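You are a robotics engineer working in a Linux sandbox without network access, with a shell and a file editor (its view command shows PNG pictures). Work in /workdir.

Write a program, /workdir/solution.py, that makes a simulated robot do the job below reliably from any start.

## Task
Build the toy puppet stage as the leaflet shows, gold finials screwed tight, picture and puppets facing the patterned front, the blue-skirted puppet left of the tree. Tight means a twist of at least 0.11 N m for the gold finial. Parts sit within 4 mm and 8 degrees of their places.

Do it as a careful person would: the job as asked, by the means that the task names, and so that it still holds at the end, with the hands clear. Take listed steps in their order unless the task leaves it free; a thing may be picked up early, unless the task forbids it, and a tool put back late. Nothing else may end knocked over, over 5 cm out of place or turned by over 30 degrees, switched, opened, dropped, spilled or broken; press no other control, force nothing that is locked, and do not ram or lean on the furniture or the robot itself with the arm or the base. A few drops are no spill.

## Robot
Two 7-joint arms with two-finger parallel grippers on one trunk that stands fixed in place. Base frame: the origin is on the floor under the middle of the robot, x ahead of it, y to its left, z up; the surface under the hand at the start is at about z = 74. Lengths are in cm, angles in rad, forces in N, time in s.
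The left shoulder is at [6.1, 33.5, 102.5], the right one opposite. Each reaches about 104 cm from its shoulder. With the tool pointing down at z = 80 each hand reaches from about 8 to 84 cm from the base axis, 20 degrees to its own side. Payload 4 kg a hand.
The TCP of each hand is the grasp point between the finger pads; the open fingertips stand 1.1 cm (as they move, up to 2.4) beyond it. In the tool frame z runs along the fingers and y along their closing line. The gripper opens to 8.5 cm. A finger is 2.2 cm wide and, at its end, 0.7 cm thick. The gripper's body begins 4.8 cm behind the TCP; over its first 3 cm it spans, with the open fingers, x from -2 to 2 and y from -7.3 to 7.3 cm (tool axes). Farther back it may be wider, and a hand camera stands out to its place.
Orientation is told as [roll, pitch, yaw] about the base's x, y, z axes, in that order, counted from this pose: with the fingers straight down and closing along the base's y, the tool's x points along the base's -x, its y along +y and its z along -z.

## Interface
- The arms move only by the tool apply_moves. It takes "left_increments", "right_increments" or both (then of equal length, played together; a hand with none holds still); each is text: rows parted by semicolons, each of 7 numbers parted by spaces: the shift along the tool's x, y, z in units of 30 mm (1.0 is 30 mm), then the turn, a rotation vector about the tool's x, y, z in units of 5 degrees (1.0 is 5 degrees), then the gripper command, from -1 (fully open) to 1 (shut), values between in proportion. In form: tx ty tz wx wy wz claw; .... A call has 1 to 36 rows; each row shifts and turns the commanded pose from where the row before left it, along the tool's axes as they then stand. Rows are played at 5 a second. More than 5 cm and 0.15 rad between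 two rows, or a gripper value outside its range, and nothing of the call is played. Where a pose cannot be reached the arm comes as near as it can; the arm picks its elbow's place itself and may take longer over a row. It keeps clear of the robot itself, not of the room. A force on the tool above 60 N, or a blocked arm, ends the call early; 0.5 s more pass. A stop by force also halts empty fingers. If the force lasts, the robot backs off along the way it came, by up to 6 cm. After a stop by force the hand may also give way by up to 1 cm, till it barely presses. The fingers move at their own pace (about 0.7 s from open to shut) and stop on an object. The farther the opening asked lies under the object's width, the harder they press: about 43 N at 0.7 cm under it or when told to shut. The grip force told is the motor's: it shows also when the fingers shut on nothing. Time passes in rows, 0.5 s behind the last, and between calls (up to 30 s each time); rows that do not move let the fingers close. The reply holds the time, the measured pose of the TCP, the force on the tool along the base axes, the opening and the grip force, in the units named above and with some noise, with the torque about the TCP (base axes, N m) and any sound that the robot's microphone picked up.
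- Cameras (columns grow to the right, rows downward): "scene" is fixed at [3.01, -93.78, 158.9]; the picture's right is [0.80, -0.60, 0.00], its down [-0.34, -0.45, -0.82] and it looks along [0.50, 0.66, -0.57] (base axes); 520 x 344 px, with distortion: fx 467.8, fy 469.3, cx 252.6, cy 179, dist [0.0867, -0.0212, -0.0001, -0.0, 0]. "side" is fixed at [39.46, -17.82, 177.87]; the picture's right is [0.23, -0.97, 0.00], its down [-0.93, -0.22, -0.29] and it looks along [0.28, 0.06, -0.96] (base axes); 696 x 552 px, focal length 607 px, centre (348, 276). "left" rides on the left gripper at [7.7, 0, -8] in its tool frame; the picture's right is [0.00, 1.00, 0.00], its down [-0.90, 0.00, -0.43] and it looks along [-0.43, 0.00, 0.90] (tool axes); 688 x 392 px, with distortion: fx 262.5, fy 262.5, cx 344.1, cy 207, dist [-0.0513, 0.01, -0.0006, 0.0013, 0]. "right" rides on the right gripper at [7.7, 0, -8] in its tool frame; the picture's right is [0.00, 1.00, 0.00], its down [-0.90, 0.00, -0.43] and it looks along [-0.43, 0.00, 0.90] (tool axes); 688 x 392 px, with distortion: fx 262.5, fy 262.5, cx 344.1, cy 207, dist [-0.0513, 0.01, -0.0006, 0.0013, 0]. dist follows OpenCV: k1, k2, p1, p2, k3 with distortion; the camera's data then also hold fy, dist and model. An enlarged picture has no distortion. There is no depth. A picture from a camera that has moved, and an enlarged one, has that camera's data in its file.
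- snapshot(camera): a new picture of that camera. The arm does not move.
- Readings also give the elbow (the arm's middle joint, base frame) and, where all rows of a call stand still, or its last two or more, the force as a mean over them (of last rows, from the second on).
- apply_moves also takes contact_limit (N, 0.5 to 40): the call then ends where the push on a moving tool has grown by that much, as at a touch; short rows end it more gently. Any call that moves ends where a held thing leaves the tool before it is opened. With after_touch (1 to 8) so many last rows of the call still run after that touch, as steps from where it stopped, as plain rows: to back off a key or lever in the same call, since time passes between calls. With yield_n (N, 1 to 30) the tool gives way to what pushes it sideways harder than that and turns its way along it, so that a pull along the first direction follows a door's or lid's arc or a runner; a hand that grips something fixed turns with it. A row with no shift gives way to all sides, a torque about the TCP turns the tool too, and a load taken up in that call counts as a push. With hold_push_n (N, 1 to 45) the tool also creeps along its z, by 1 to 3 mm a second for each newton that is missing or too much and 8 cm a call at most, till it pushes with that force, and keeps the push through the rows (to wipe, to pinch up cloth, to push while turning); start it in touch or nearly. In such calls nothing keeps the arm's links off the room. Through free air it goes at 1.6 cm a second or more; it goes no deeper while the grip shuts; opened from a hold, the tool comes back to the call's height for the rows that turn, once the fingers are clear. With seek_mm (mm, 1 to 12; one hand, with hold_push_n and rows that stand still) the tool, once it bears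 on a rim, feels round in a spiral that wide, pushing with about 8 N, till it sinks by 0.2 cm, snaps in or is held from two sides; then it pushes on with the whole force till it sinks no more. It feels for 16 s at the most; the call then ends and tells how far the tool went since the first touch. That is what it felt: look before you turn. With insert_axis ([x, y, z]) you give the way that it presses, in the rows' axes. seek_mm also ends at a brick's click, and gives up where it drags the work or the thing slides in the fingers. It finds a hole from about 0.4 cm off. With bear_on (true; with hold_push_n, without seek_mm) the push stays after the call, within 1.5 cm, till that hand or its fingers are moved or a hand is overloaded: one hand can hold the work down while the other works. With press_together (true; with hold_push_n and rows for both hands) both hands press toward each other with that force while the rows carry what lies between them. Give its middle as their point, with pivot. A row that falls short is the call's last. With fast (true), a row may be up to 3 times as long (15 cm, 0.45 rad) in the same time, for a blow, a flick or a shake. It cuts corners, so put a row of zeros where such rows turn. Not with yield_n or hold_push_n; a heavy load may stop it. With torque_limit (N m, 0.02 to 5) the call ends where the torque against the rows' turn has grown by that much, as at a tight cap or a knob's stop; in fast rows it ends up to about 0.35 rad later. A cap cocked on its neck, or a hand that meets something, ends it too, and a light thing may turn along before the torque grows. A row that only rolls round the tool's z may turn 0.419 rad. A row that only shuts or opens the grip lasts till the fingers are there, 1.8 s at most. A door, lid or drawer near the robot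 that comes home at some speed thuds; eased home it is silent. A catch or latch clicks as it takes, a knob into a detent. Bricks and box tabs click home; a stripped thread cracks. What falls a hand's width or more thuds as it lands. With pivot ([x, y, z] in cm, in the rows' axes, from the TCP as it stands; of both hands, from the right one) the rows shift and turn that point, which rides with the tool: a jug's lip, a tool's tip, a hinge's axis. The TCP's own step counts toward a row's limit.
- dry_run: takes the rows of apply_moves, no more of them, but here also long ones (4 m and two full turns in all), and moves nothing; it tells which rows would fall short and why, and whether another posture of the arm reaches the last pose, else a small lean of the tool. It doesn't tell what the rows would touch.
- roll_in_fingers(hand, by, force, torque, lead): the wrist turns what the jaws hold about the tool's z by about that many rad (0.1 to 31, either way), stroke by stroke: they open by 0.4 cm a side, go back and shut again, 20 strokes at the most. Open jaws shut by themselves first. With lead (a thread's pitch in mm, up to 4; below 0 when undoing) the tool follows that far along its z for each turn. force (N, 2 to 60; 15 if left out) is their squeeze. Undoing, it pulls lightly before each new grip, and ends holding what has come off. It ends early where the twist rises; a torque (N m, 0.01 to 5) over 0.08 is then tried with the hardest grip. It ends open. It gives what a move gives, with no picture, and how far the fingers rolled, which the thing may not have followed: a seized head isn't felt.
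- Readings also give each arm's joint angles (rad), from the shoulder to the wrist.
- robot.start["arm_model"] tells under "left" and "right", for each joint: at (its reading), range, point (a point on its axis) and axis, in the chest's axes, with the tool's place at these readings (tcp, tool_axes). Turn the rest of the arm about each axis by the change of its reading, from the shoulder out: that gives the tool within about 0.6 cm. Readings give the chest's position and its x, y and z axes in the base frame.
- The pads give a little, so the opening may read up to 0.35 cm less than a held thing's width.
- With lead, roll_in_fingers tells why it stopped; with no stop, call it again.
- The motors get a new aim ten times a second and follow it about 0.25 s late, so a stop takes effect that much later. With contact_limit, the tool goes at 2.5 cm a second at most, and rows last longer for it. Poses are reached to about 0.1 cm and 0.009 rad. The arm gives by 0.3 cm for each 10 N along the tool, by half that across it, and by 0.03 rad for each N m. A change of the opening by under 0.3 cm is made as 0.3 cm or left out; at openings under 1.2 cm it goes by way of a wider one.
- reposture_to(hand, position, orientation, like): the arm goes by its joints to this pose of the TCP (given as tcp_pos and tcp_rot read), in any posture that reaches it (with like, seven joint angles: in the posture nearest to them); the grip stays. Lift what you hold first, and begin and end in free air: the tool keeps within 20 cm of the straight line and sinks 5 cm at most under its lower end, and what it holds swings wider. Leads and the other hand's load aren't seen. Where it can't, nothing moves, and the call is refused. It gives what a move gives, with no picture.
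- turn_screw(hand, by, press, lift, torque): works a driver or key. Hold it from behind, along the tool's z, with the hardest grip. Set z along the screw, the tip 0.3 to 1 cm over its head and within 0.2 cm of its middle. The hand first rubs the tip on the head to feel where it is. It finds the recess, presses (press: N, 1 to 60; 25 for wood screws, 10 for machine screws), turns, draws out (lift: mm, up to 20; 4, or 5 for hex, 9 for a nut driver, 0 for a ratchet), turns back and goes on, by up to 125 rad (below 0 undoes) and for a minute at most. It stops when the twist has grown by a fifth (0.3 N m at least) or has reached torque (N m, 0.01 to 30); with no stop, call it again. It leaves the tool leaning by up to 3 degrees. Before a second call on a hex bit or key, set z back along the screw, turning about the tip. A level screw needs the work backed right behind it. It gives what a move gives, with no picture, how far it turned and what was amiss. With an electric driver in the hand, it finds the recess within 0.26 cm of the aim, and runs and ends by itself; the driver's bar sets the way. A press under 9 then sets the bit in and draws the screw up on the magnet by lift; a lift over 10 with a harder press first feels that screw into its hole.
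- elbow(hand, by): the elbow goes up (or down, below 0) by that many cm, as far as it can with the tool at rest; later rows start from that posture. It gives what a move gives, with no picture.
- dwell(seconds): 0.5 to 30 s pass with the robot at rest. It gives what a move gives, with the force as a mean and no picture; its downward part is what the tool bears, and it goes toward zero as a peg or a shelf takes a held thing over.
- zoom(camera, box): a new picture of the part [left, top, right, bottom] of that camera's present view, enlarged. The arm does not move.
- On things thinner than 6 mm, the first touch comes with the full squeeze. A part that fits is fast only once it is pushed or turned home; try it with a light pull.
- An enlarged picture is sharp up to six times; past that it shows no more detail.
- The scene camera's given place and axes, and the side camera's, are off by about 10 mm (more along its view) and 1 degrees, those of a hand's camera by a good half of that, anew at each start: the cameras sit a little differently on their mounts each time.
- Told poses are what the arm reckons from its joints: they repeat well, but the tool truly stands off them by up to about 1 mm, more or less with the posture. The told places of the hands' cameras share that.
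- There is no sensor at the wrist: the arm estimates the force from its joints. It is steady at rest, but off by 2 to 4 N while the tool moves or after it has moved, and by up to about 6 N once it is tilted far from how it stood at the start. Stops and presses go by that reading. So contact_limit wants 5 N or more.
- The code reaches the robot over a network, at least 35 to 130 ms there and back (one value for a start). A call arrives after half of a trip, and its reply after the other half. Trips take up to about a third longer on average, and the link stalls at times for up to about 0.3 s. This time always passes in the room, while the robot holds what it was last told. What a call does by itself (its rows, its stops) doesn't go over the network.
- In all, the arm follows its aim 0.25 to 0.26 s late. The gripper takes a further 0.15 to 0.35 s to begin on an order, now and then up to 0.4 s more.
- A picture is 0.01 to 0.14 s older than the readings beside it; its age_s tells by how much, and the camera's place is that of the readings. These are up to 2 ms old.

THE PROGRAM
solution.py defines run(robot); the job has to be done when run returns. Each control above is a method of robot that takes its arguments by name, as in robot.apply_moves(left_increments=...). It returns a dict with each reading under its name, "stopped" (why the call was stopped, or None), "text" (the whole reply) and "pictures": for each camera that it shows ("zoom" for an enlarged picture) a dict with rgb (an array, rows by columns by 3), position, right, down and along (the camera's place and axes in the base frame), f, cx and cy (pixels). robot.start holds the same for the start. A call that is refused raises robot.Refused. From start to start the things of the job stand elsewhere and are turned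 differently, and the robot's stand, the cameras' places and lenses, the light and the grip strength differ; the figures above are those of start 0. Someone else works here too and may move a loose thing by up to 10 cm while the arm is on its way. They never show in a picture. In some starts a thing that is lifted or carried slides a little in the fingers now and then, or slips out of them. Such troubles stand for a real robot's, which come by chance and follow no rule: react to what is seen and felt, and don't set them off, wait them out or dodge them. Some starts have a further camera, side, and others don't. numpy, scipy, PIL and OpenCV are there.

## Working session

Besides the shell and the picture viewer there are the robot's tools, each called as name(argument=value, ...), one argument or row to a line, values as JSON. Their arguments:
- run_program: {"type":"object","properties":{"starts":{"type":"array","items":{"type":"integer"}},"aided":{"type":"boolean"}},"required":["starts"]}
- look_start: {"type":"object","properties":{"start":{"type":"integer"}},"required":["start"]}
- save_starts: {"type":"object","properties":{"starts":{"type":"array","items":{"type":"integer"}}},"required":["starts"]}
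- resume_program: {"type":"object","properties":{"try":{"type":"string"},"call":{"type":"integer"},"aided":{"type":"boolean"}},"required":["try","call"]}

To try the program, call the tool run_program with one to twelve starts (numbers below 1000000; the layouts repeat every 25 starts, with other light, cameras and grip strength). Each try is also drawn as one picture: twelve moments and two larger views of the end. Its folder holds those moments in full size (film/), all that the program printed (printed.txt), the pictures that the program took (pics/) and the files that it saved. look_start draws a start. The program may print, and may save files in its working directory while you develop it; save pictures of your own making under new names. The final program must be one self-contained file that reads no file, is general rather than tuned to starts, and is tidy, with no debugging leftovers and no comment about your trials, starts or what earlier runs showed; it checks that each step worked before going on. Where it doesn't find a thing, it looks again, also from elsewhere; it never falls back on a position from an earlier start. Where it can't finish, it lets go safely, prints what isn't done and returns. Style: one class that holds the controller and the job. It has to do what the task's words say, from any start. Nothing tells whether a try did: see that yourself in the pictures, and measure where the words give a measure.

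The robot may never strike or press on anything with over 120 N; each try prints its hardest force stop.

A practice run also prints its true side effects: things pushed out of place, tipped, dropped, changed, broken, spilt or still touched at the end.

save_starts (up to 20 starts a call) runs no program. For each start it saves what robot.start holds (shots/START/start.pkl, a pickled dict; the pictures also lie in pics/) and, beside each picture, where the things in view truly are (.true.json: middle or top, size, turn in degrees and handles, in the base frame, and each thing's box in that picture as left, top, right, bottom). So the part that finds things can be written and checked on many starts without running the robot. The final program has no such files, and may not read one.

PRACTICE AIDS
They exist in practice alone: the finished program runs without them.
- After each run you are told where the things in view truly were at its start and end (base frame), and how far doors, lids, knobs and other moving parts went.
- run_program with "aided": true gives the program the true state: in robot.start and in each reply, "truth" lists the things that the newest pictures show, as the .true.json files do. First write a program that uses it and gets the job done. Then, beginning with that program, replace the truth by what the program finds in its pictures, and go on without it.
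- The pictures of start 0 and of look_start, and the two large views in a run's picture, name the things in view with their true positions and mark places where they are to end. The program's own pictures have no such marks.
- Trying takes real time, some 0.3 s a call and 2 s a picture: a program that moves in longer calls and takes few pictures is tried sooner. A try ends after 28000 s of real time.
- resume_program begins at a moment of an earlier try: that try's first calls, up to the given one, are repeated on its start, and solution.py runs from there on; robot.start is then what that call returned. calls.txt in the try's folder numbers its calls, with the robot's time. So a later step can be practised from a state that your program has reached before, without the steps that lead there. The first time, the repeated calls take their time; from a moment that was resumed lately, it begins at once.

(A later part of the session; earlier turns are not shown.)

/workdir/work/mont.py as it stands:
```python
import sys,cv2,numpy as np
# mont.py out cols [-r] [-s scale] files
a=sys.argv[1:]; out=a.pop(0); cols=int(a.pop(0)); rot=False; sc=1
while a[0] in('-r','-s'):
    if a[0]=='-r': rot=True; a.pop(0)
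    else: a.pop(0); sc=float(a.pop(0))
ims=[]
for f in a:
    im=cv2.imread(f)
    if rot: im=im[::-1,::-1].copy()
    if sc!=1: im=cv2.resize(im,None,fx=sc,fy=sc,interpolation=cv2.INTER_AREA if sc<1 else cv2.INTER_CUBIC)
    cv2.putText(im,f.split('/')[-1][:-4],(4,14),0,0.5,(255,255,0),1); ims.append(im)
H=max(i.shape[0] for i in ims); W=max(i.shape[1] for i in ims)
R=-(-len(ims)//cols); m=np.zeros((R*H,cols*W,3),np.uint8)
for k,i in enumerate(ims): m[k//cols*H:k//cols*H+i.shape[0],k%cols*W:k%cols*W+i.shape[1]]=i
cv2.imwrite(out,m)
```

```bash
cd /workdir/work; cat devrun.py droptest.py off.py t.py; cat ed.py; ls ../runs | tail -40; ls ../runs/050_start706 ../runs/050_start706/views | head -120
```

```text
"""development wrapper: logs, overlays, truth comparison, checkpoints"""
import os
os.environ['OMP_NUM_THREADS']=os.environ['OPENBLAS_NUM_THREADS']='1'
import sys,time,pickle,traceback,functools
import stage
from off import *
cv2.setNumThreads(1)
LOG=open('log.txt','w'); B=None; OVERLAY=True; _fit=stage.fit
def rel(T):
    f=B.parts['floor'].pose; T=T if f is None else inv(f)@T
    return '%s %s'%(T[:3,3].round(2),np.degrees(turn_of(T)).round(1))
def vs_truth(p):
    if not B.truth or p.pose is None: return ''
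    c=place(p.pose,p.form.middle); best=None
    for t in B.truth:
        if KIND.get(t['name'],[0])[0]==p.kind:
            d=c-np.array(t['centre'])
            if best is None or norm(d)<norm(best[0]): best=d,t
    if not best: return ' (no truth)'
    d,t=best; return ' err %s yaw %.0f tilt %.0f/%s'%(d.round(2),(np.degrees(heading(p.pose))-t['yaw']-90+90)%180-90,np.degrees(np.arccos(min(1,p.pose[2,2]))),t['tilt'])
def fit(freedoms,views,parts,*a,**k):
    if traceback.extract_stack()[-2].name=='trial': return _fit(freedoms,views,parts,*a,**k)
    before={p.name:p.pose.copy() for g,_,_ in freedoms for p in g}; who=traceback.extract_stack()[-2].name; heads=[]
    rec=dict(who=who,views=[v.n for v in views],freedoms=[([p.name for p in g],f.copy(),np.array(sp)) for g,f,sp in freedoms],poses={p.name:p.pose.copy() for p in parts},kinds={p.name:p.kind for p in parts},args=a[:1],truth=B.truth,tools={h:B.tool(h) for h in HANDS})
    r=_fit(freedoms,views,parts,*a,**k)
    rec['after']={p.name:p.pose.copy() for p in parts}; pickle.dump(rec,open('views/f%03d_%s.pkl'%(B.n,who),'wb'))
    for g,_,_ in freedoms:
        p=g[0] if len(g)==1 else next((q for q in g if q.base is None),g[0])
        if p not in heads: heads.append(p)
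    for p in heads:
        m=p.form.middle; B.say('fit/%s %s: fit %.2f seen %.0f moved %s %s%s'%(who,p.name,p.fit,p.seen,(place(p.pose,m)-place(before[p.name],m)).round(2),np.degrees(turn_of(p.pose@inv(before[p.name]))).round(1),vs_truth(p)))
    if OVERLAY:
        ims=[]
        for v in views:
            v.rgb=np.uint8(np.clip(v.image*B.grey[v.hand],0,255)); ims.append(draw(v,[p for p in parts if in_view(p,v)],parts)); del v.rgb
        H=max(i.shape[0] for i in ims); W=max(i.shape[1] for i in ims); ims=[np.pad(i,((0,H-i.shape[0]),(0,W-i.shape[1]),(0,0))) for i in ims]; cols=2 if len(ims)<5 else 3
        while len(ims)%cols and len(ims)>1: ims.append(ims[0]*0)
        cv2.imwrite('o%03d_%s_%s.jpg'%(B.n,who,heads[0].name.replace(' ','_')),np.vstack([np.hstack(ims[i:i+cols]) for i in range(0,len(ims),cols)]),[1,85])
    return r
stage.fit=fit
_trial=stage.trial
def trial(part,frame,*a):
    g=_trial(part,frame,*a); who=traceback.extract_stack()[-2].name
    if who=='examine': B.trials.append(g)
    elif who!='guesses':
        m=part.form.middle; B.say('trial/%s %s %.2f fit %.2f at %s %s'%(who,part.name,g.score,g.fit,(place(g.pose,m)-place(part.pose,m)).round(2),np.degrees(turn_of(g.pose@inv(part.pose))).round(0)))
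    return g
stage.trial=trial
class Stop(BaseException): pass
class Dev(StageBuilder):
    n=0; truth=None; depth=0; STOP=None; VERB=True
    def say(s,*a): print('%3d %6.1f %s'%(s.n,s.state['time'],' '*s.depth),*a,flush=True,file=LOG)
    def call(s,control,**k):
        s.n+=1
        try: return super().call(control,**k)
        finally:
            r=s.state
            if r.get('truth'): s.truth=r['truth']['things'] if isinstance(r['truth'],dict) else r['truth']
            if r.get('truth') and control=='zoom':
                kinds=[p.kind for p in s.held.values() if p]; vars(s).setdefault('places',{}); first=s.n<50
                for t in s.truth:
                    old=s.places.setdefault(t['name'],[])
                    if KIND.get(t['name'],[0])[0] not in kinds and all(norm(np.subtract(t['centre'],c))>.45 for c in old):
                        old.append(t['centre'])
                        if not first: s.say('TRUTH',t['name'],t['centre'],t.get('yaw'),t.get('tilt'))
            extra=[l for l in r['text'].split('\n') if l and not l.startswith(('left','right','chest','time','truth','picture')) and 'picture' not in l]
            if control!='zoom' and (r['stopped'] or extra): s.say('  >',control,(r['stopped'] or '').split(';')[0].replace('the force on the tool changed by as much as was asked','touch'),extra if not r['stopped'] else [e for e in extra if r['stopped'] not in e],*[(h,r[h+'_ft_force']) for h in HANDS if h+'_increments' in k])
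    def photo(s,hand,*a):
        v=super().photo(hand,*a); v.n=s.n; os.makedirs('views',exist_ok=True)
        pickle.dump(dict(hand=hand,pose=v.pose,f=v.f,cx=v.cx,cy=v.cy,cover=np.float16(v.cover[2::5,2::5]),grey=s.grey[hand],jpg=cv2.imencode('.jpg',np.uint8(np.clip(v.image*s.grey[hand]+.5,0,255)),[1,97,7,0x111111])[1]),open('views/%03d.pkl'%s.n,'wb')); return v
    def drive(s,hand,route):
        p=s.held[hand]; drops=vars(s).setdefault('drops',{})
        if not p or p.name not in drops: return super().drive(hand,route)
        k=drops.pop(p.name); poses=route.poses[:k+5]; steps=[inv(a)@b for a,b in zip([s.tool(hand),*poses],poses)]; op=1-2*(p.grip.width+1)/WIDEST
        rows=[' '.join('%.5f'%v for v in(*T[:3,3]/3,*np.degrees(turn_of(T))/5,op if k<=i<k+3 else 1)) for i,T in enumerate(steps)]+['0 0 0 0 0 0 1']*3
        s.say('DROP',p.name,'at row',k); s.call('apply_moves',**{hand+'_increments':';'.join(rows)}); s.say('still held'); return False
    def save(s,tag):
        d={k:v for k,v in vars(s).items() if k not in('robot','missing')}; d['state']={k:v for k,v in s.state.items() if k!='pictures'}
        pickle.dump(d,open('c%03d_%s.pkl'%(s.n,tag.replace(' ','_')),'wb'))
def traced(name,after=None,save=False):
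    f=getattr(StageBuilder,name,None)
    if f is None: return
    def g(s,*a,**k):
        tag=' '.join(x if isinstance(x,str) else x.name for x in a if isinstance(x,str) or hasattr(x,'name'))
        if save:
            s.save(name+'_'+tag)
            if s.STOP==name+' '+tag: raise Stop()
        if not after: s.say(name,tag)
        s.depth+=1
        try: r=f(s,*a,**k)
        finally: s.depth-=1
        if after: s.say(name,tag,after(s,r,*a))
        return r
    setattr(Dev,name,g)
def tips(s,r,hand,part,*a):
    F=s.parts['floor'].pose[:3,:3]; return 'tips-mouths %s part %s force %s'%(((place(part.pose,part.use.tips)-s.mouths(part))@F).round(2).tolist(),rel(part.pose),s.state[hand+'_ft_force'])
for n in('install','screw','recover','inspect'): traced(n,save=True)
for n in('enter','lower','release','park','unwind','find','pick','withdraw','retreat','search','forget','rummage','hand_over','close_views'): traced(n)
traced('measure',tips)
traced('choose_grip',lambda s,r,p,*a:r and '%s passing %s gap %.2f cost %.1f at %s z %s x %s'%(r.hand,r.passing,r.grip.gap,r.grip.cost,r.grip.pose[:3,3].round(1),r.grip.pose[:3,2].round(2),r.grip.pose[:3,0].round(1)))
traced('set_jaws',lambda s,r,h,o:'%.2f -> %.2f %s'%(o,s.state[h+'_opening'],s.state[h+'_ft_force']))
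traced('watch',lambda s,r,h,spots,*a:(lambda d:'%s az %.0f el %.0f d %.0f'%(r,np.degrees(np.arctan2(d[1],d[0])),np.degrees(np.arcsin(d[2]/norm(d))),norm(d)))(s.camera(h)[:3,3]-spots.mean(0)))
traced('stroke',lambda s,r,h,p,sq,tools:'sq %.2f angle %.0f force %s'%(sq,np.degrees((len(tools)-1)*STROKE_STEP),s.state[h+'_ft_force']))
def flute_note(s,r,h,p):
    old=vars(s).get('ripple'); s.ripple=r; t=[t for t in s.truth or [] if t['name']=='gold finial' and norm(np.subtract(t['centre'],p.pose[:3,3]))<3]
    return 'turned %.0f'%np.degrees(p.turned-THREAD)+('' if old is None else ' phase %.1f coh %.2f'%(np.degrees(np.angle(np.vdot(old,r)))/FLUTES,abs(np.vdot(old,r))/norm(old)/norm(r)))+''.join(' TRUE z %.1f yaw %s'%(u['centre'][2],u['yaw']) for u in t)
traced('flutes',flute_note)
def note(*a):
    e=sys.exc_info()[1]
    if e is not None: B.say('TROUBLE',e,'<'.join(f.name for f in traceback.extract_tb(e.__traceback__)[::-1] if f.name!='g'))
    else: B.say('PRINT',*a)
    print(B.n,*a)
stage.print=note
traced('choose_stroke',lambda s,r,p,*a:'%s n %d z %s'%(r[0],len(r[2]),r[1].pose[:3,2].round(2)))
traced('guesses',lambda s,r,p,*a:' | '.join('%.2f %.2f (%.1f %.1f %.0f)'%(g.score,g.fit,*g.pose[:2,3],np.degrees(heading(g.pose))) for g in r))
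traced('check',lambda s,r,h,p,*a:'sunk %s'%s.sunk(p).round(2)+'off %s'%(lambda D:(D[:3,3].round(2),np.degrees(turn_of(D)).round(1)))(inv(s.parts['floor'].pose@p.seat)@p.pose).__repr__())
_ex=StageBuilder.examine
def examine(s,part,frame):
    s.trials=[]; n0=s.n; s.save('examine_'+part.name); s.depth+=1
    try: _ex(s,part,frame)
    finally: s.depth-=1
    G=sorted(s.trials,key=lambda g:-(g.fit-.45)*g.seen); D=[]; s.trials=[]
    for x in G:
        if all(apart(x.pose,y.pose)[1]>.5 if part.kind!='finial' else x.pose[:3,2]@y.pose[:3,2]<.9 for y in D): D.append(x)
    s.say('examine',part.name,'views %d-%d'%(n0+1,s.n),'n',len(G),'FOUND' if part.pose is not None else 'no',vs_truth(part),' | '.join('%.1f %.2f %.2f t%.0f'%((x.fit-.45)*x.seen,x.fit,x.score,np.degrees(np.arccos(np.clip(x.pose[2,2],-1,1)))) for x in D[:3]))
    pickle.dump(dict(frame=frame,views=s.last_views,pose=part.pose,truth=s.truth,best=G[0].pose),open('views/e%03d.pkl'%n0,'wb'))
Dev.examine=examine
_cv=Dev.close_views
def close_views(s,*a):
    V=_cv(s,*a); s.last_views=[v.n for v in V]; return V
Dev.close_views=close_views
traced('choose_takeover',None) if False else None
def start(robot,checkpoint=None,stop=None,cls=Dev):
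    global B
    if checkpoint:
        import glob
        B=cls.__new__(cls); vars(B).update(pickle.load(open(glob.glob('/workdir/runs/'+checkpoint+'*')[0],'rb'))); B.robot=robot; B.state=robot.start; B.depth=0; B.dice=np.random.default_rng(0)
        for p in B.parts.values(): p.form=SHAPES[p.kind]; p.use=HANDLING.get(p.kind)
    else: B=cls(robot)
    B.STOP=stop; return B
def guarded(f,*a):
    t=time.time()
    try: f(*a)
    except Stop: B.say('stop')
    except Exception as e: traceback.print_exc(file=LOG); print(B.n,repr(e))
    import resource
    B.say('end: cpu %.0f s, real %.0f s, mem %d MB'%(time.process_time(),time.time()-t,resource.getrusage(0).ru_maxrss/1024))
from devrun import *
def droptest(robot,checkpoint,name,row,stop=None):
    b=start(robot,checkpoint=checkpoint,stop=stop); b.drops={name:row}; p=b.parts[name]
    def go():
        ok=b.persist(b.install,p); b.say('RESULT',ok); print('RESULT',ok)
    guarded(go)
def ticket(tag):
    for k in range(99):
        try: os.makedirs('/tmp/tickets/%s/%d'%(tag,k)); return k
        except FileExistsError: pass
class NoScrew(Dev):
    def screw(s,part): pass
import devrun; devrun.NoScrew=NoScrew
def scenario(robot,tag,plans):
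    k=ticket(tag); names,drops=plans[k%len(plans)]; b=start(robot,cls=NoScrew); rng=np.random.default_rng(k+len(tag)*100)
    if norm(np.subtract(robot.start['pictures']['left']['position'],(35.66,15.61,116.42)))<.05: drops=[]
    b.drops={n:int(rng.integers(2,14)) for n in drops}; b.say('SCENARIO',k,b.drops)
    def go():
        if not b.persist(b.survey): return
        for n in names:
            p=b.parts[n]; need=list(p.supports)+(['gable'] if p.kind=='finial' else [])
            if all(q=='floor' or b.parts[q].done for q in need):
                ok=b.persist(b.install,p); b.say('RESULT',n,ok); print('RESULT',n,ok)
                if not ok:
                    for h in HANDS: b.persist(b.withdraw,h)
                    p.kind0=p.pose
                    if p.pose is None: b.missing=lambda old=b.missing,p=p:[q for q in old() if q is not p]
    guarded(go)
ALL=[n for n,*_ in STEPS]; EARLY=ALL[:6]; LATE=ALL[:4]+ALL[6:]
"""offline helpers"""
import pickle,json,time,sys
from stage import *
np.set_printoptions(precision=3,suppress=True,linewidth=160)
KIND={'stage floor':('floor',1.2),'grooved stage post':('post',-8.05),'black trestle':('trestle',-1.25),'painted backdrop':('backdrop',-7.4),'carved gable':('gable',-2.7),'green banana trunk':('trunk',0),'blue-skirted little puppet':('blue puppet',-3.5),'red-faced little puppet':('red puppet',-3.5),'leaf-shaped tree':('tree',-3.8),'gold finial':('finial',-1.45),'figure holder':('figure holder',1.1),'post holder':('post holder',1.1)}
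def true_parts(things):
    out=[]
    for t in things:
        if t['name'] in KIND:
            k,dz=KIND[t['name']]; T=pose(np.array(t['centre'])+dz*Z,turn(np.radians(t['yaw']+90)*Z))
            if k=='post': T=T@pose((0,0,0),turn(np.pi*Z))
            if k in('finial','gable'): T[2,3]=t['foot_top_z'][0]
            if k in('post','trestle'): T[2,3]=t['foot_top_z'][0]+1.7
            out.append(Record(name=k,kind=k,form=SHAPES[k],pose=T,fit=0,tilt=t['tilt']))
    return out
def layout(s):
    import glob
    seen=[];
    for f in glob.glob('/workdir/shots/%d/pics/*.true.json'%(s%25)):
        for t in json.load(open(f))['things']:
            if not any(t['name']==u['name'] and t['centre']==u['centre'] for u in seen): seen.append(t)
    P=true_parts(seen); by=lambda k:[p for p in P if p.kind==k]
    if not by('post holder'):
        T=by('trestle')[0].pose.copy(); T[:3,3]=np.mean([p.pose[:3,3] for p in by('post')+by('trestle')],0); T=T@pose(-.5*X); P.append(Record(name='post holder',kind='post holder',form=SHAPES['post holder'],pose=T,fit=0))
    if not by('figure holder'):
        T=by('backdrop')[0].pose@pose((-6,0,1.8)); P.append(Record(name='figure holder',kind='figure holder',form=SHAPES['figure holder'],pose=T,fit=0))
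    return sorted(P,key=lambda p:(list(SHAPES).index(p.kind),p.pose[1,3]))
def mkview(p,hand,grey=None,opening=(8.5,8.5),delta=None):
    rgb=p['rgb']
    if 'dist' in p: rgb=cv2.undistort(rgb,np.array([[p['f'],0,p['cx']],[0,p['f'],p['cy']],[0,0,1]]),np.array(p['dist']))
    R=Rotation.from_matrix(np.c_[p['right'],p['down'],p['along']]).as_matrix()
    v=Record(hand=hand,pose=pose(p['position'],R),f=p['f'],cx=p['cx'],cy=p['cy'],maps=None,rgb=rgb)
    if delta is not None: v.pose=v.pose@nudge(delta)
    balls=[]
    for h,w in zip(HANDS,opening):
        b=hand_balls(w); b[:,:3]=place(pose(*p['tcp'][h]),b[:,:3]); balls.append(b)
    v.cover=robot_cover(v,np.vstack(balls),rgb.shape[:2])
    if grey is None:
        r,c,s=pixels(v,grid(np.arange(52,80,1),np.arange(-50,35,1),[74])); px=rgb[r[s],c[s]].astype(float)
        sat=np.ptp(np.log(px+10),axis=1); grey=np.median(px[sat<np.median(sat)],0)
    v.grey=grey; v.image=(rgb/grey).astype(np.float32); return v
def draw(v,parts,allparts=None,scale=1,cover=False):
    im=cv2.resize(v.rgb[...,::-1],None,fx=scale,fy=scale,interpolation=cv2.INTER_CUBIC)
    if cover:
        m=cv2.resize(np.isfinite(v.cover).astype(np.uint8),None,fx=scale,fy=scale); cv2.drawContours(im,cv2.findContours(m,cv2.RETR_LIST,cv2.CHAIN_APPROX_NONE)[0],-1,(255,0,255),1)
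    for p in parts:
        l=outline(p,v,allparts or parts); c,r,_=project(v,l.points)
        for a,b in zip(c,r): cv2.circle(im,(int(((a+.5)*scale-.5)*16),int(((b+.5)*scale-.5)*16)),14,(255,255,0),-1,cv2.LINE_AA,4)
    return im[::-1,::-1].copy() if v.pose[2,1]>0 or (abs(v.pose[2,1])<.3 and v.pose[0,1]>0) else im
def sheet(ims,cols,out='m.png'):
    H=max(i.shape[0] for i in ims); W=max(i.shape[1] for i in ims); ims=[np.pad(i,((0,H-i.shape[0]),(0,W-i.shape[1]),(0,0))) for i in ims]
    while len(ims)%cols: ims.append(ims[0]*0)
    cv2.imwrite('/workdir/work/'+out,np.vstack([np.hstack(ims[i:i+cols]) for i in range(0,len(ims),cols)]))
L=lambda f:pickle.load(open('/workdir/runs/'+f+'.pkl','rb'))
import glob
def ckpt(name):
    return Record(**pickle.load(open(sorted(glob.glob('/workdir/runs/'+name+'*'))[0],'rb')))
def loadview(run,n):
    v=Record(**pickle.load(open('/workdir/runs/%s/views/%03d.pkl'%(run,n),'rb')),maps=None); v.rgb=cv2.imdecode(v.jpg,1)
    v.cover=cv2.resize(np.float32(v.cover),v.rgb.shape[1::-1],interpolation=cv2.INTER_NEAREST); v.image=np.float32(v.rgb/v.grey); return v
import os

def loadfit(run,n,after=False):
    r=Record(**pickle.load(open(sorted(glob.glob('/workdir/runs/%s/views/f%03d_*'%(run,n)))[0],'rb')))
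    r.P={k:Record(name=k,kind=r.kinds[k],form=SHAPES[r.kinds[k]],pose=(r.after if after else r.poses)[k].copy(),fit=0,seen=0) for k in r.poses}
    r.V=[loadview(run,k) for k in r.views]; r.F=[([r.P[k] for k in g],f,sp) for g,f,sp in r.freedoms]; r.parts=list(r.P.values()); return r
from off import *
import sys
def builder(name):
    B=StageBuilder.__new__(StageBuilder); vars(B).update(vars(ckpt(name)))
    for p in B.parts.values(): p.form=SHAPES[p.kind]; p.use=HANDLING.get(p.kind)
    B.dice=np.random.default_rng(0)
    return B
if __name__=='__main__':
  for c in ('030_start10/c784_rec','030_start17/c674_rec'):
    B=builder(c); p=B.parts['trunk']; h='right'
    goal=B.hover(p,p.spin)@inv(p.in_hand); print(goal, B.joints(h), easiest(B.arms[h],goal), norm(wrist_of(B.arms[h],goal)))
    balls=carried(B.load_balls(h),goal)
    for o in B.known(p)+B.room: print(getattr(o,'name','room'),clearance(balls,[o]),end='; ')
    print([ (round(c,1),len(w)) for c,w in B.ways(h,goal)][:5])
    print(B.mouths(p),B.parts['floor'].pose[:3,3])
class Ed:
    def __init__(s,p): s.p='/workdir/work/'+p; s.s=open(s.p).read()
    def __enter__(s): return s
    def __exit__(s,t,*a):
        if t is None: open(s.p,'w').write(s.s)
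    def rep(s,a,b):
        assert s.s.count(a)==1,(s.s.count(a),a); s.s=s.s.replace(a,b)
    def between(s,start,end,new):
        i=s.s.index(start); j=s.s.index(end,i+1) if end else len(s.s); s.s=s.s[:i]+new+s.s[j:]
047_start524
047_start525
047_start526
047_start527
047_start528
047_start529
047_start530
047_start531
047_start532
047_start533
047_start534
047_start537
048_start533
048_start558
048_start583
048_start608
049_start628
049_start633
049_start635
049_start636
049_start638
049_start639
049_start640
049_start641
049_start642
049_start643
049_start644
049_start648
050_start636
050_start700
050_start701
050_start702
050_start703
050_start704
050_start705
050_start706
050_start707
050_start710
050_start720
050_start721
../runs/050_start706:
c044_install_right_post.pkl
c082_install_left_post.pkl
c136_install_backdrop.pkl
c150_recover_.pkl
c179_examine_backdrop.pkl
c185_examine_backdrop.pkl
c191_install_backdrop.pkl
c191_recover_.pkl
c213_install_backdrop.pkl
c213_recover_.pkl
c235_install_backdrop.pkl
c235_recover_.pkl
c257_install_backdrop.pkl
c259_install_gable.pkl
c371_install_right_trestle.pkl
c416_install_left_trestle.pkl
c417_recover_.pkl
c439_install_left_trestle.pkl
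c485_install_trunk.pkl
c489_recover_.pkl
c514_install_trunk.pkl
calls.txt
film
film.png
log.txt
o007_confirm_floor.jpg
o026_calibrate_floor.jpg
o032_confirm_leaflet.jpg
o034_confirm_figure_holder.jpg
o036_confirm_gable.jpg
o038_confirm_post_holder.jpg
o040_confirm_trunk.jpg
o042_confirm_right_finial.jpg
o044_confirm_left_finial.jpg
o048_spot_post_holder.jpg
o051_spot_post_holder.jpg
o061_measure_right_post.jpg
o068_measure_right_post.jpg
o074_measure_right_post.jpg
o078_measure_right_post.jpg
o082_check_right_post.jpg
o095_spot_post_holder.jpg
o098_spot_post_holder.jpg
o112_measure_left_post.jpg
o121_measure_left_post.jpg
o126_measure_left_post.jpg
o131_measure_left_post.jpg
o136_check_left_post.jpg
o139_spot_figure_holder.jpg
o142_spot_figure_holder.jpg
o161_confirm_gable.jpg
o163_confirm_right_finial.jpg
o165_confirm_left_finial.jpg
o167_confirm_trunk.jpg
o169_confirm_leaflet.jpg
o171_confirm_floor.jpg
o173_confirm_post_holder.jpg
o175_confirm_figure_holder.jpg
o197_confirm_backdrop.jpg
o199_confirm_gable.jpg
o201_confirm_right_finial.jpg
o203_confirm_left_finial.jpg
o205_confirm_trunk.jpg
o207_confirm_leaflet.jpg
o209_confirm_floor.jpg
o211_confirm_post_holder.jpg
o213_confirm_figure_holder.jpg
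o219_confirm_backdrop.jpg
o221_confirm_gable.jpg
o223_confirm_right_finial.jpg
o225_confirm_left_finial.jpg
o227_confirm_trunk.jpg
o229_confirm_leaflet.jpg
o231_confirm_floor.jpg
o233_confirm_post_holder.jpg
o235_confirm_figure_holder.jpg
o241_confirm_backdrop.jpg
o243_confirm_gable.jpg
o245_confirm_right_finial.jpg
o247_confirm_left_finial.jpg
o249_confirm_trunk.jpg
o251_confirm_leaflet.jpg
o253_confirm_floor.jpg
o255_confirm_post_holder.jpg
o257_confirm_figure_holder.jpg
o262_spot_gable.jpg
o264_spot_gable.jpg
o278_measure_gable.jpg
o288_measure_gable.jpg
o296_measure_gable.jpg
o304_measure_gable.jpg
o309_measure_gable.jpg
o317_measure_gable.jpg
o325_measure_gable.jpg
o333_measure_gable.jpg
o340_measure_gable.jpg
o351_measure_gable.jpg
o357_measure_gable.jpg
o364_measure_gable.jpg
o371_check_gable.jpg
o374_spot_post_holder.jpg
o377_spot_post_holder.jpg
o390_measure_right_trestle.jpg
o399_measure_right_trestle.jpg
o406_measure_right_trestle.jpg
o411_measure_right_trestle.jpg
o416_check_right_trestle.jpg
o425_confirm_backdrop.jpg
o427_confirm_right_finial.jpg
o429_confirm_left_finial.jpg
o431_confirm_trunk.jpg
o433_confirm_leaflet.jpg
o435_confirm_floor.jpg
o437_confirm_post_holder.jpg
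o439_confirm_figure_holder.jpg
o442_spot_post_holder.jpg
o445_spot_post_holder.jpg
o457_measure_left_trestle.jpg
o466_measure_left_trestle.jpg
```

```bash
cd /workdir/work; cat fall.py nogrip.py picmap.py; nproc; free -g
```

```text
"""mock: rescue planning for synthetic fallen poses"""
from mock import *
import mock
class M(Mock):
    def grasp(s,hand,part,grip,stance):
        s.robot.width[hand]=grip.width; super().grasp(hand,part,grip,stance)
    def hand_over(s,giver,part):
        s.over+=1; t=time.process_time(); r=super().hand_over(giver,part); s.log.append('hand over cpu %.1f'%(time.process_time()-t)); return r
def setup(n,name,seed):
    m=M(n); m.over=0; m.calibrate=lambda f:None; m.survey(); rng=np.random.default_rng(seed); f=m.parts['floor']
    for nm,*_ in STEPS:
        p=m.parts[nm]
        if p.base: m.parts[p.base].packings[0].pop(nm)
        if nm==name: break
        f.packings[0][nm]=p.seat; m.tidy(f); p.done=True
    a,b=place(p.pose,p.form.middle),place(f.pose@p.seat,p.form.middle); p.haunts=[p.pose]; p.base=None; p.pose=None; others=m.known()
    for _ in range(3000):
        k=rng.integers(len(FALLEN[p.kind].rests)); at=a+(b-a)*rng.uniform(0,1)+rng.normal(size=3)*5
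        for level in (0,2.2,2.4):
            T=shifted(pose(rotation=turn(rng.uniform(0,7)*Z))@resting(p.form,FALLEN[p.kind].rests[k]),(*at[:2],74+level)); sk=np.insert(place(T,p.form.skin),3,0,axis=1)
            mid=np.array([[*at[:2],74+level-.5,0]])
            if sk[:,0].min()>45 and clearance(sk+(0,0,.1,0),others)>0.05 and (level==0 or clearance(mid,others)<0):
                p.pose,p.fallen=T,True; return m,p,k,level
def one(n,name,seed,verbose=False):
    m,p,k,level=setup(n,name,seed); t=time.process_time(); t0=m.robot.t; T=p.pose.copy(); err=''
    try: m.install(p) if p.kind!='finial' else (setattr(m,'screw',lambda p:None),m.install(p))
    except RuntimeError as e: err=str(e)+' '+'<'.join(f.name for f in traceback.extract_tb(e.__traceback__)[::-1][:4])
    print('%2d %-13s seed %d rest %d lev %.1f at %s over %d sim %.0f cpu %.0f %s %s'%(n,name,seed,k,level,place(T,p.form.middle)[:2].round(0),m.over,m.robot.t-t0,time.process_time()-t,m.log[0][14:30] if m.log else '',err or 'ok'),flush=True)
    if verbose: print('\n'.join(m.log))
    return m,p,T
if __name__=='__main__':
    for name in sys.argv[1].split(','):
        for seed in eval(sys.argv[2]): one(seed%25,name,seed,len(sys.argv)>3)
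from t import *
import re
def cases(runs):
    for d in sorted(sum([glob.glob('/workdir/runs/%s_start*'%r) for r in runs],[])):
        seen=set()
        if not os.path.exists(d+'/log.txt'): continue
        for l in open(d+'/log.txt'):
            m=re.match(r'\s*(\d+) .*TROUBLE no grip suits the (.*?) (choose_grip<)?pick<',l)
            if m and m.group(2) not in seen:
                seen.add(m.group(2)); c=d.split('/')[-1]+'/c%03d_recover'%int(m.group(1))
                if glob.glob('/workdir/runs/'+c+'*'): yield c,m.group(2)
def load(c,name):
    B=builder(c)
    for p in B.parts.values():
        vars(p).setdefault('tried',np.empty((0,4,4)))
    return B,B.parts[name]
if __name__=='__main__':
    for c,name in cases(sys.argv[1:]):
        B,p=load(c,name); t=time.process_time(); r=B.choose_grip(p,True); F=inv(B.parts['floor'].pose)
        m=place(p.pose,p.form.middle); sk=np.insert(place(p.pose,p.form.skin),3,0,axis=1)
        near=sorted((round(float(clearance(sk,[q])),1),q.name) for q in B.known(p))[:3]
        print(c,name,m.round(1),'axes z',p.pose[2,:3].round(2),near,'->',r and (r.hand,r.passing,r.grip.gap,round(r.grip.cost,1)),'%.0fs'%(time.process_time()-t))
import sys,glob,os,subprocess
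# picmap.py RUN t0 t1 [every] : montage of the program's pictures between two times
run=sys.argv[1]; t0,t1=map(float,sys.argv[2:4]); every=int(sys.argv[4]) if len(sys.argv)>4 else 1
d='/workdir/runs/'+run
calls=[l.split() for l in open(d+'/calls.txt')]
z=[c for c in calls if c[3]=='zoom']
P=sorted(glob.glob(d+'/pics/*_zoom.png'),key=lambda f:int(os.path.basename(f).split('_')[0]))
print(len(z),len(P))
sel=[(c,p) for c,p in zip(z,P) if t0<=float(c[1])<=t1][::every]
print(' '.join('%s:%s=%s'%(c[0],c[1],os.path.basename(p).split('_')[0]) for c,p in sel))
subprocess.run(['python','/workdir/work/mont.py','/workdir/work/m.png',sys.argv[5] if len(sys.argv)>5 else '5','-s',sys.argv[6] if len(sys.argv)>6 else '0.4']+[p for c,p in sel])
2
               total        used        free      shared  buff/cache   available
Mem:               3           0           2           0           1           3
Swap:              0           0           0
```

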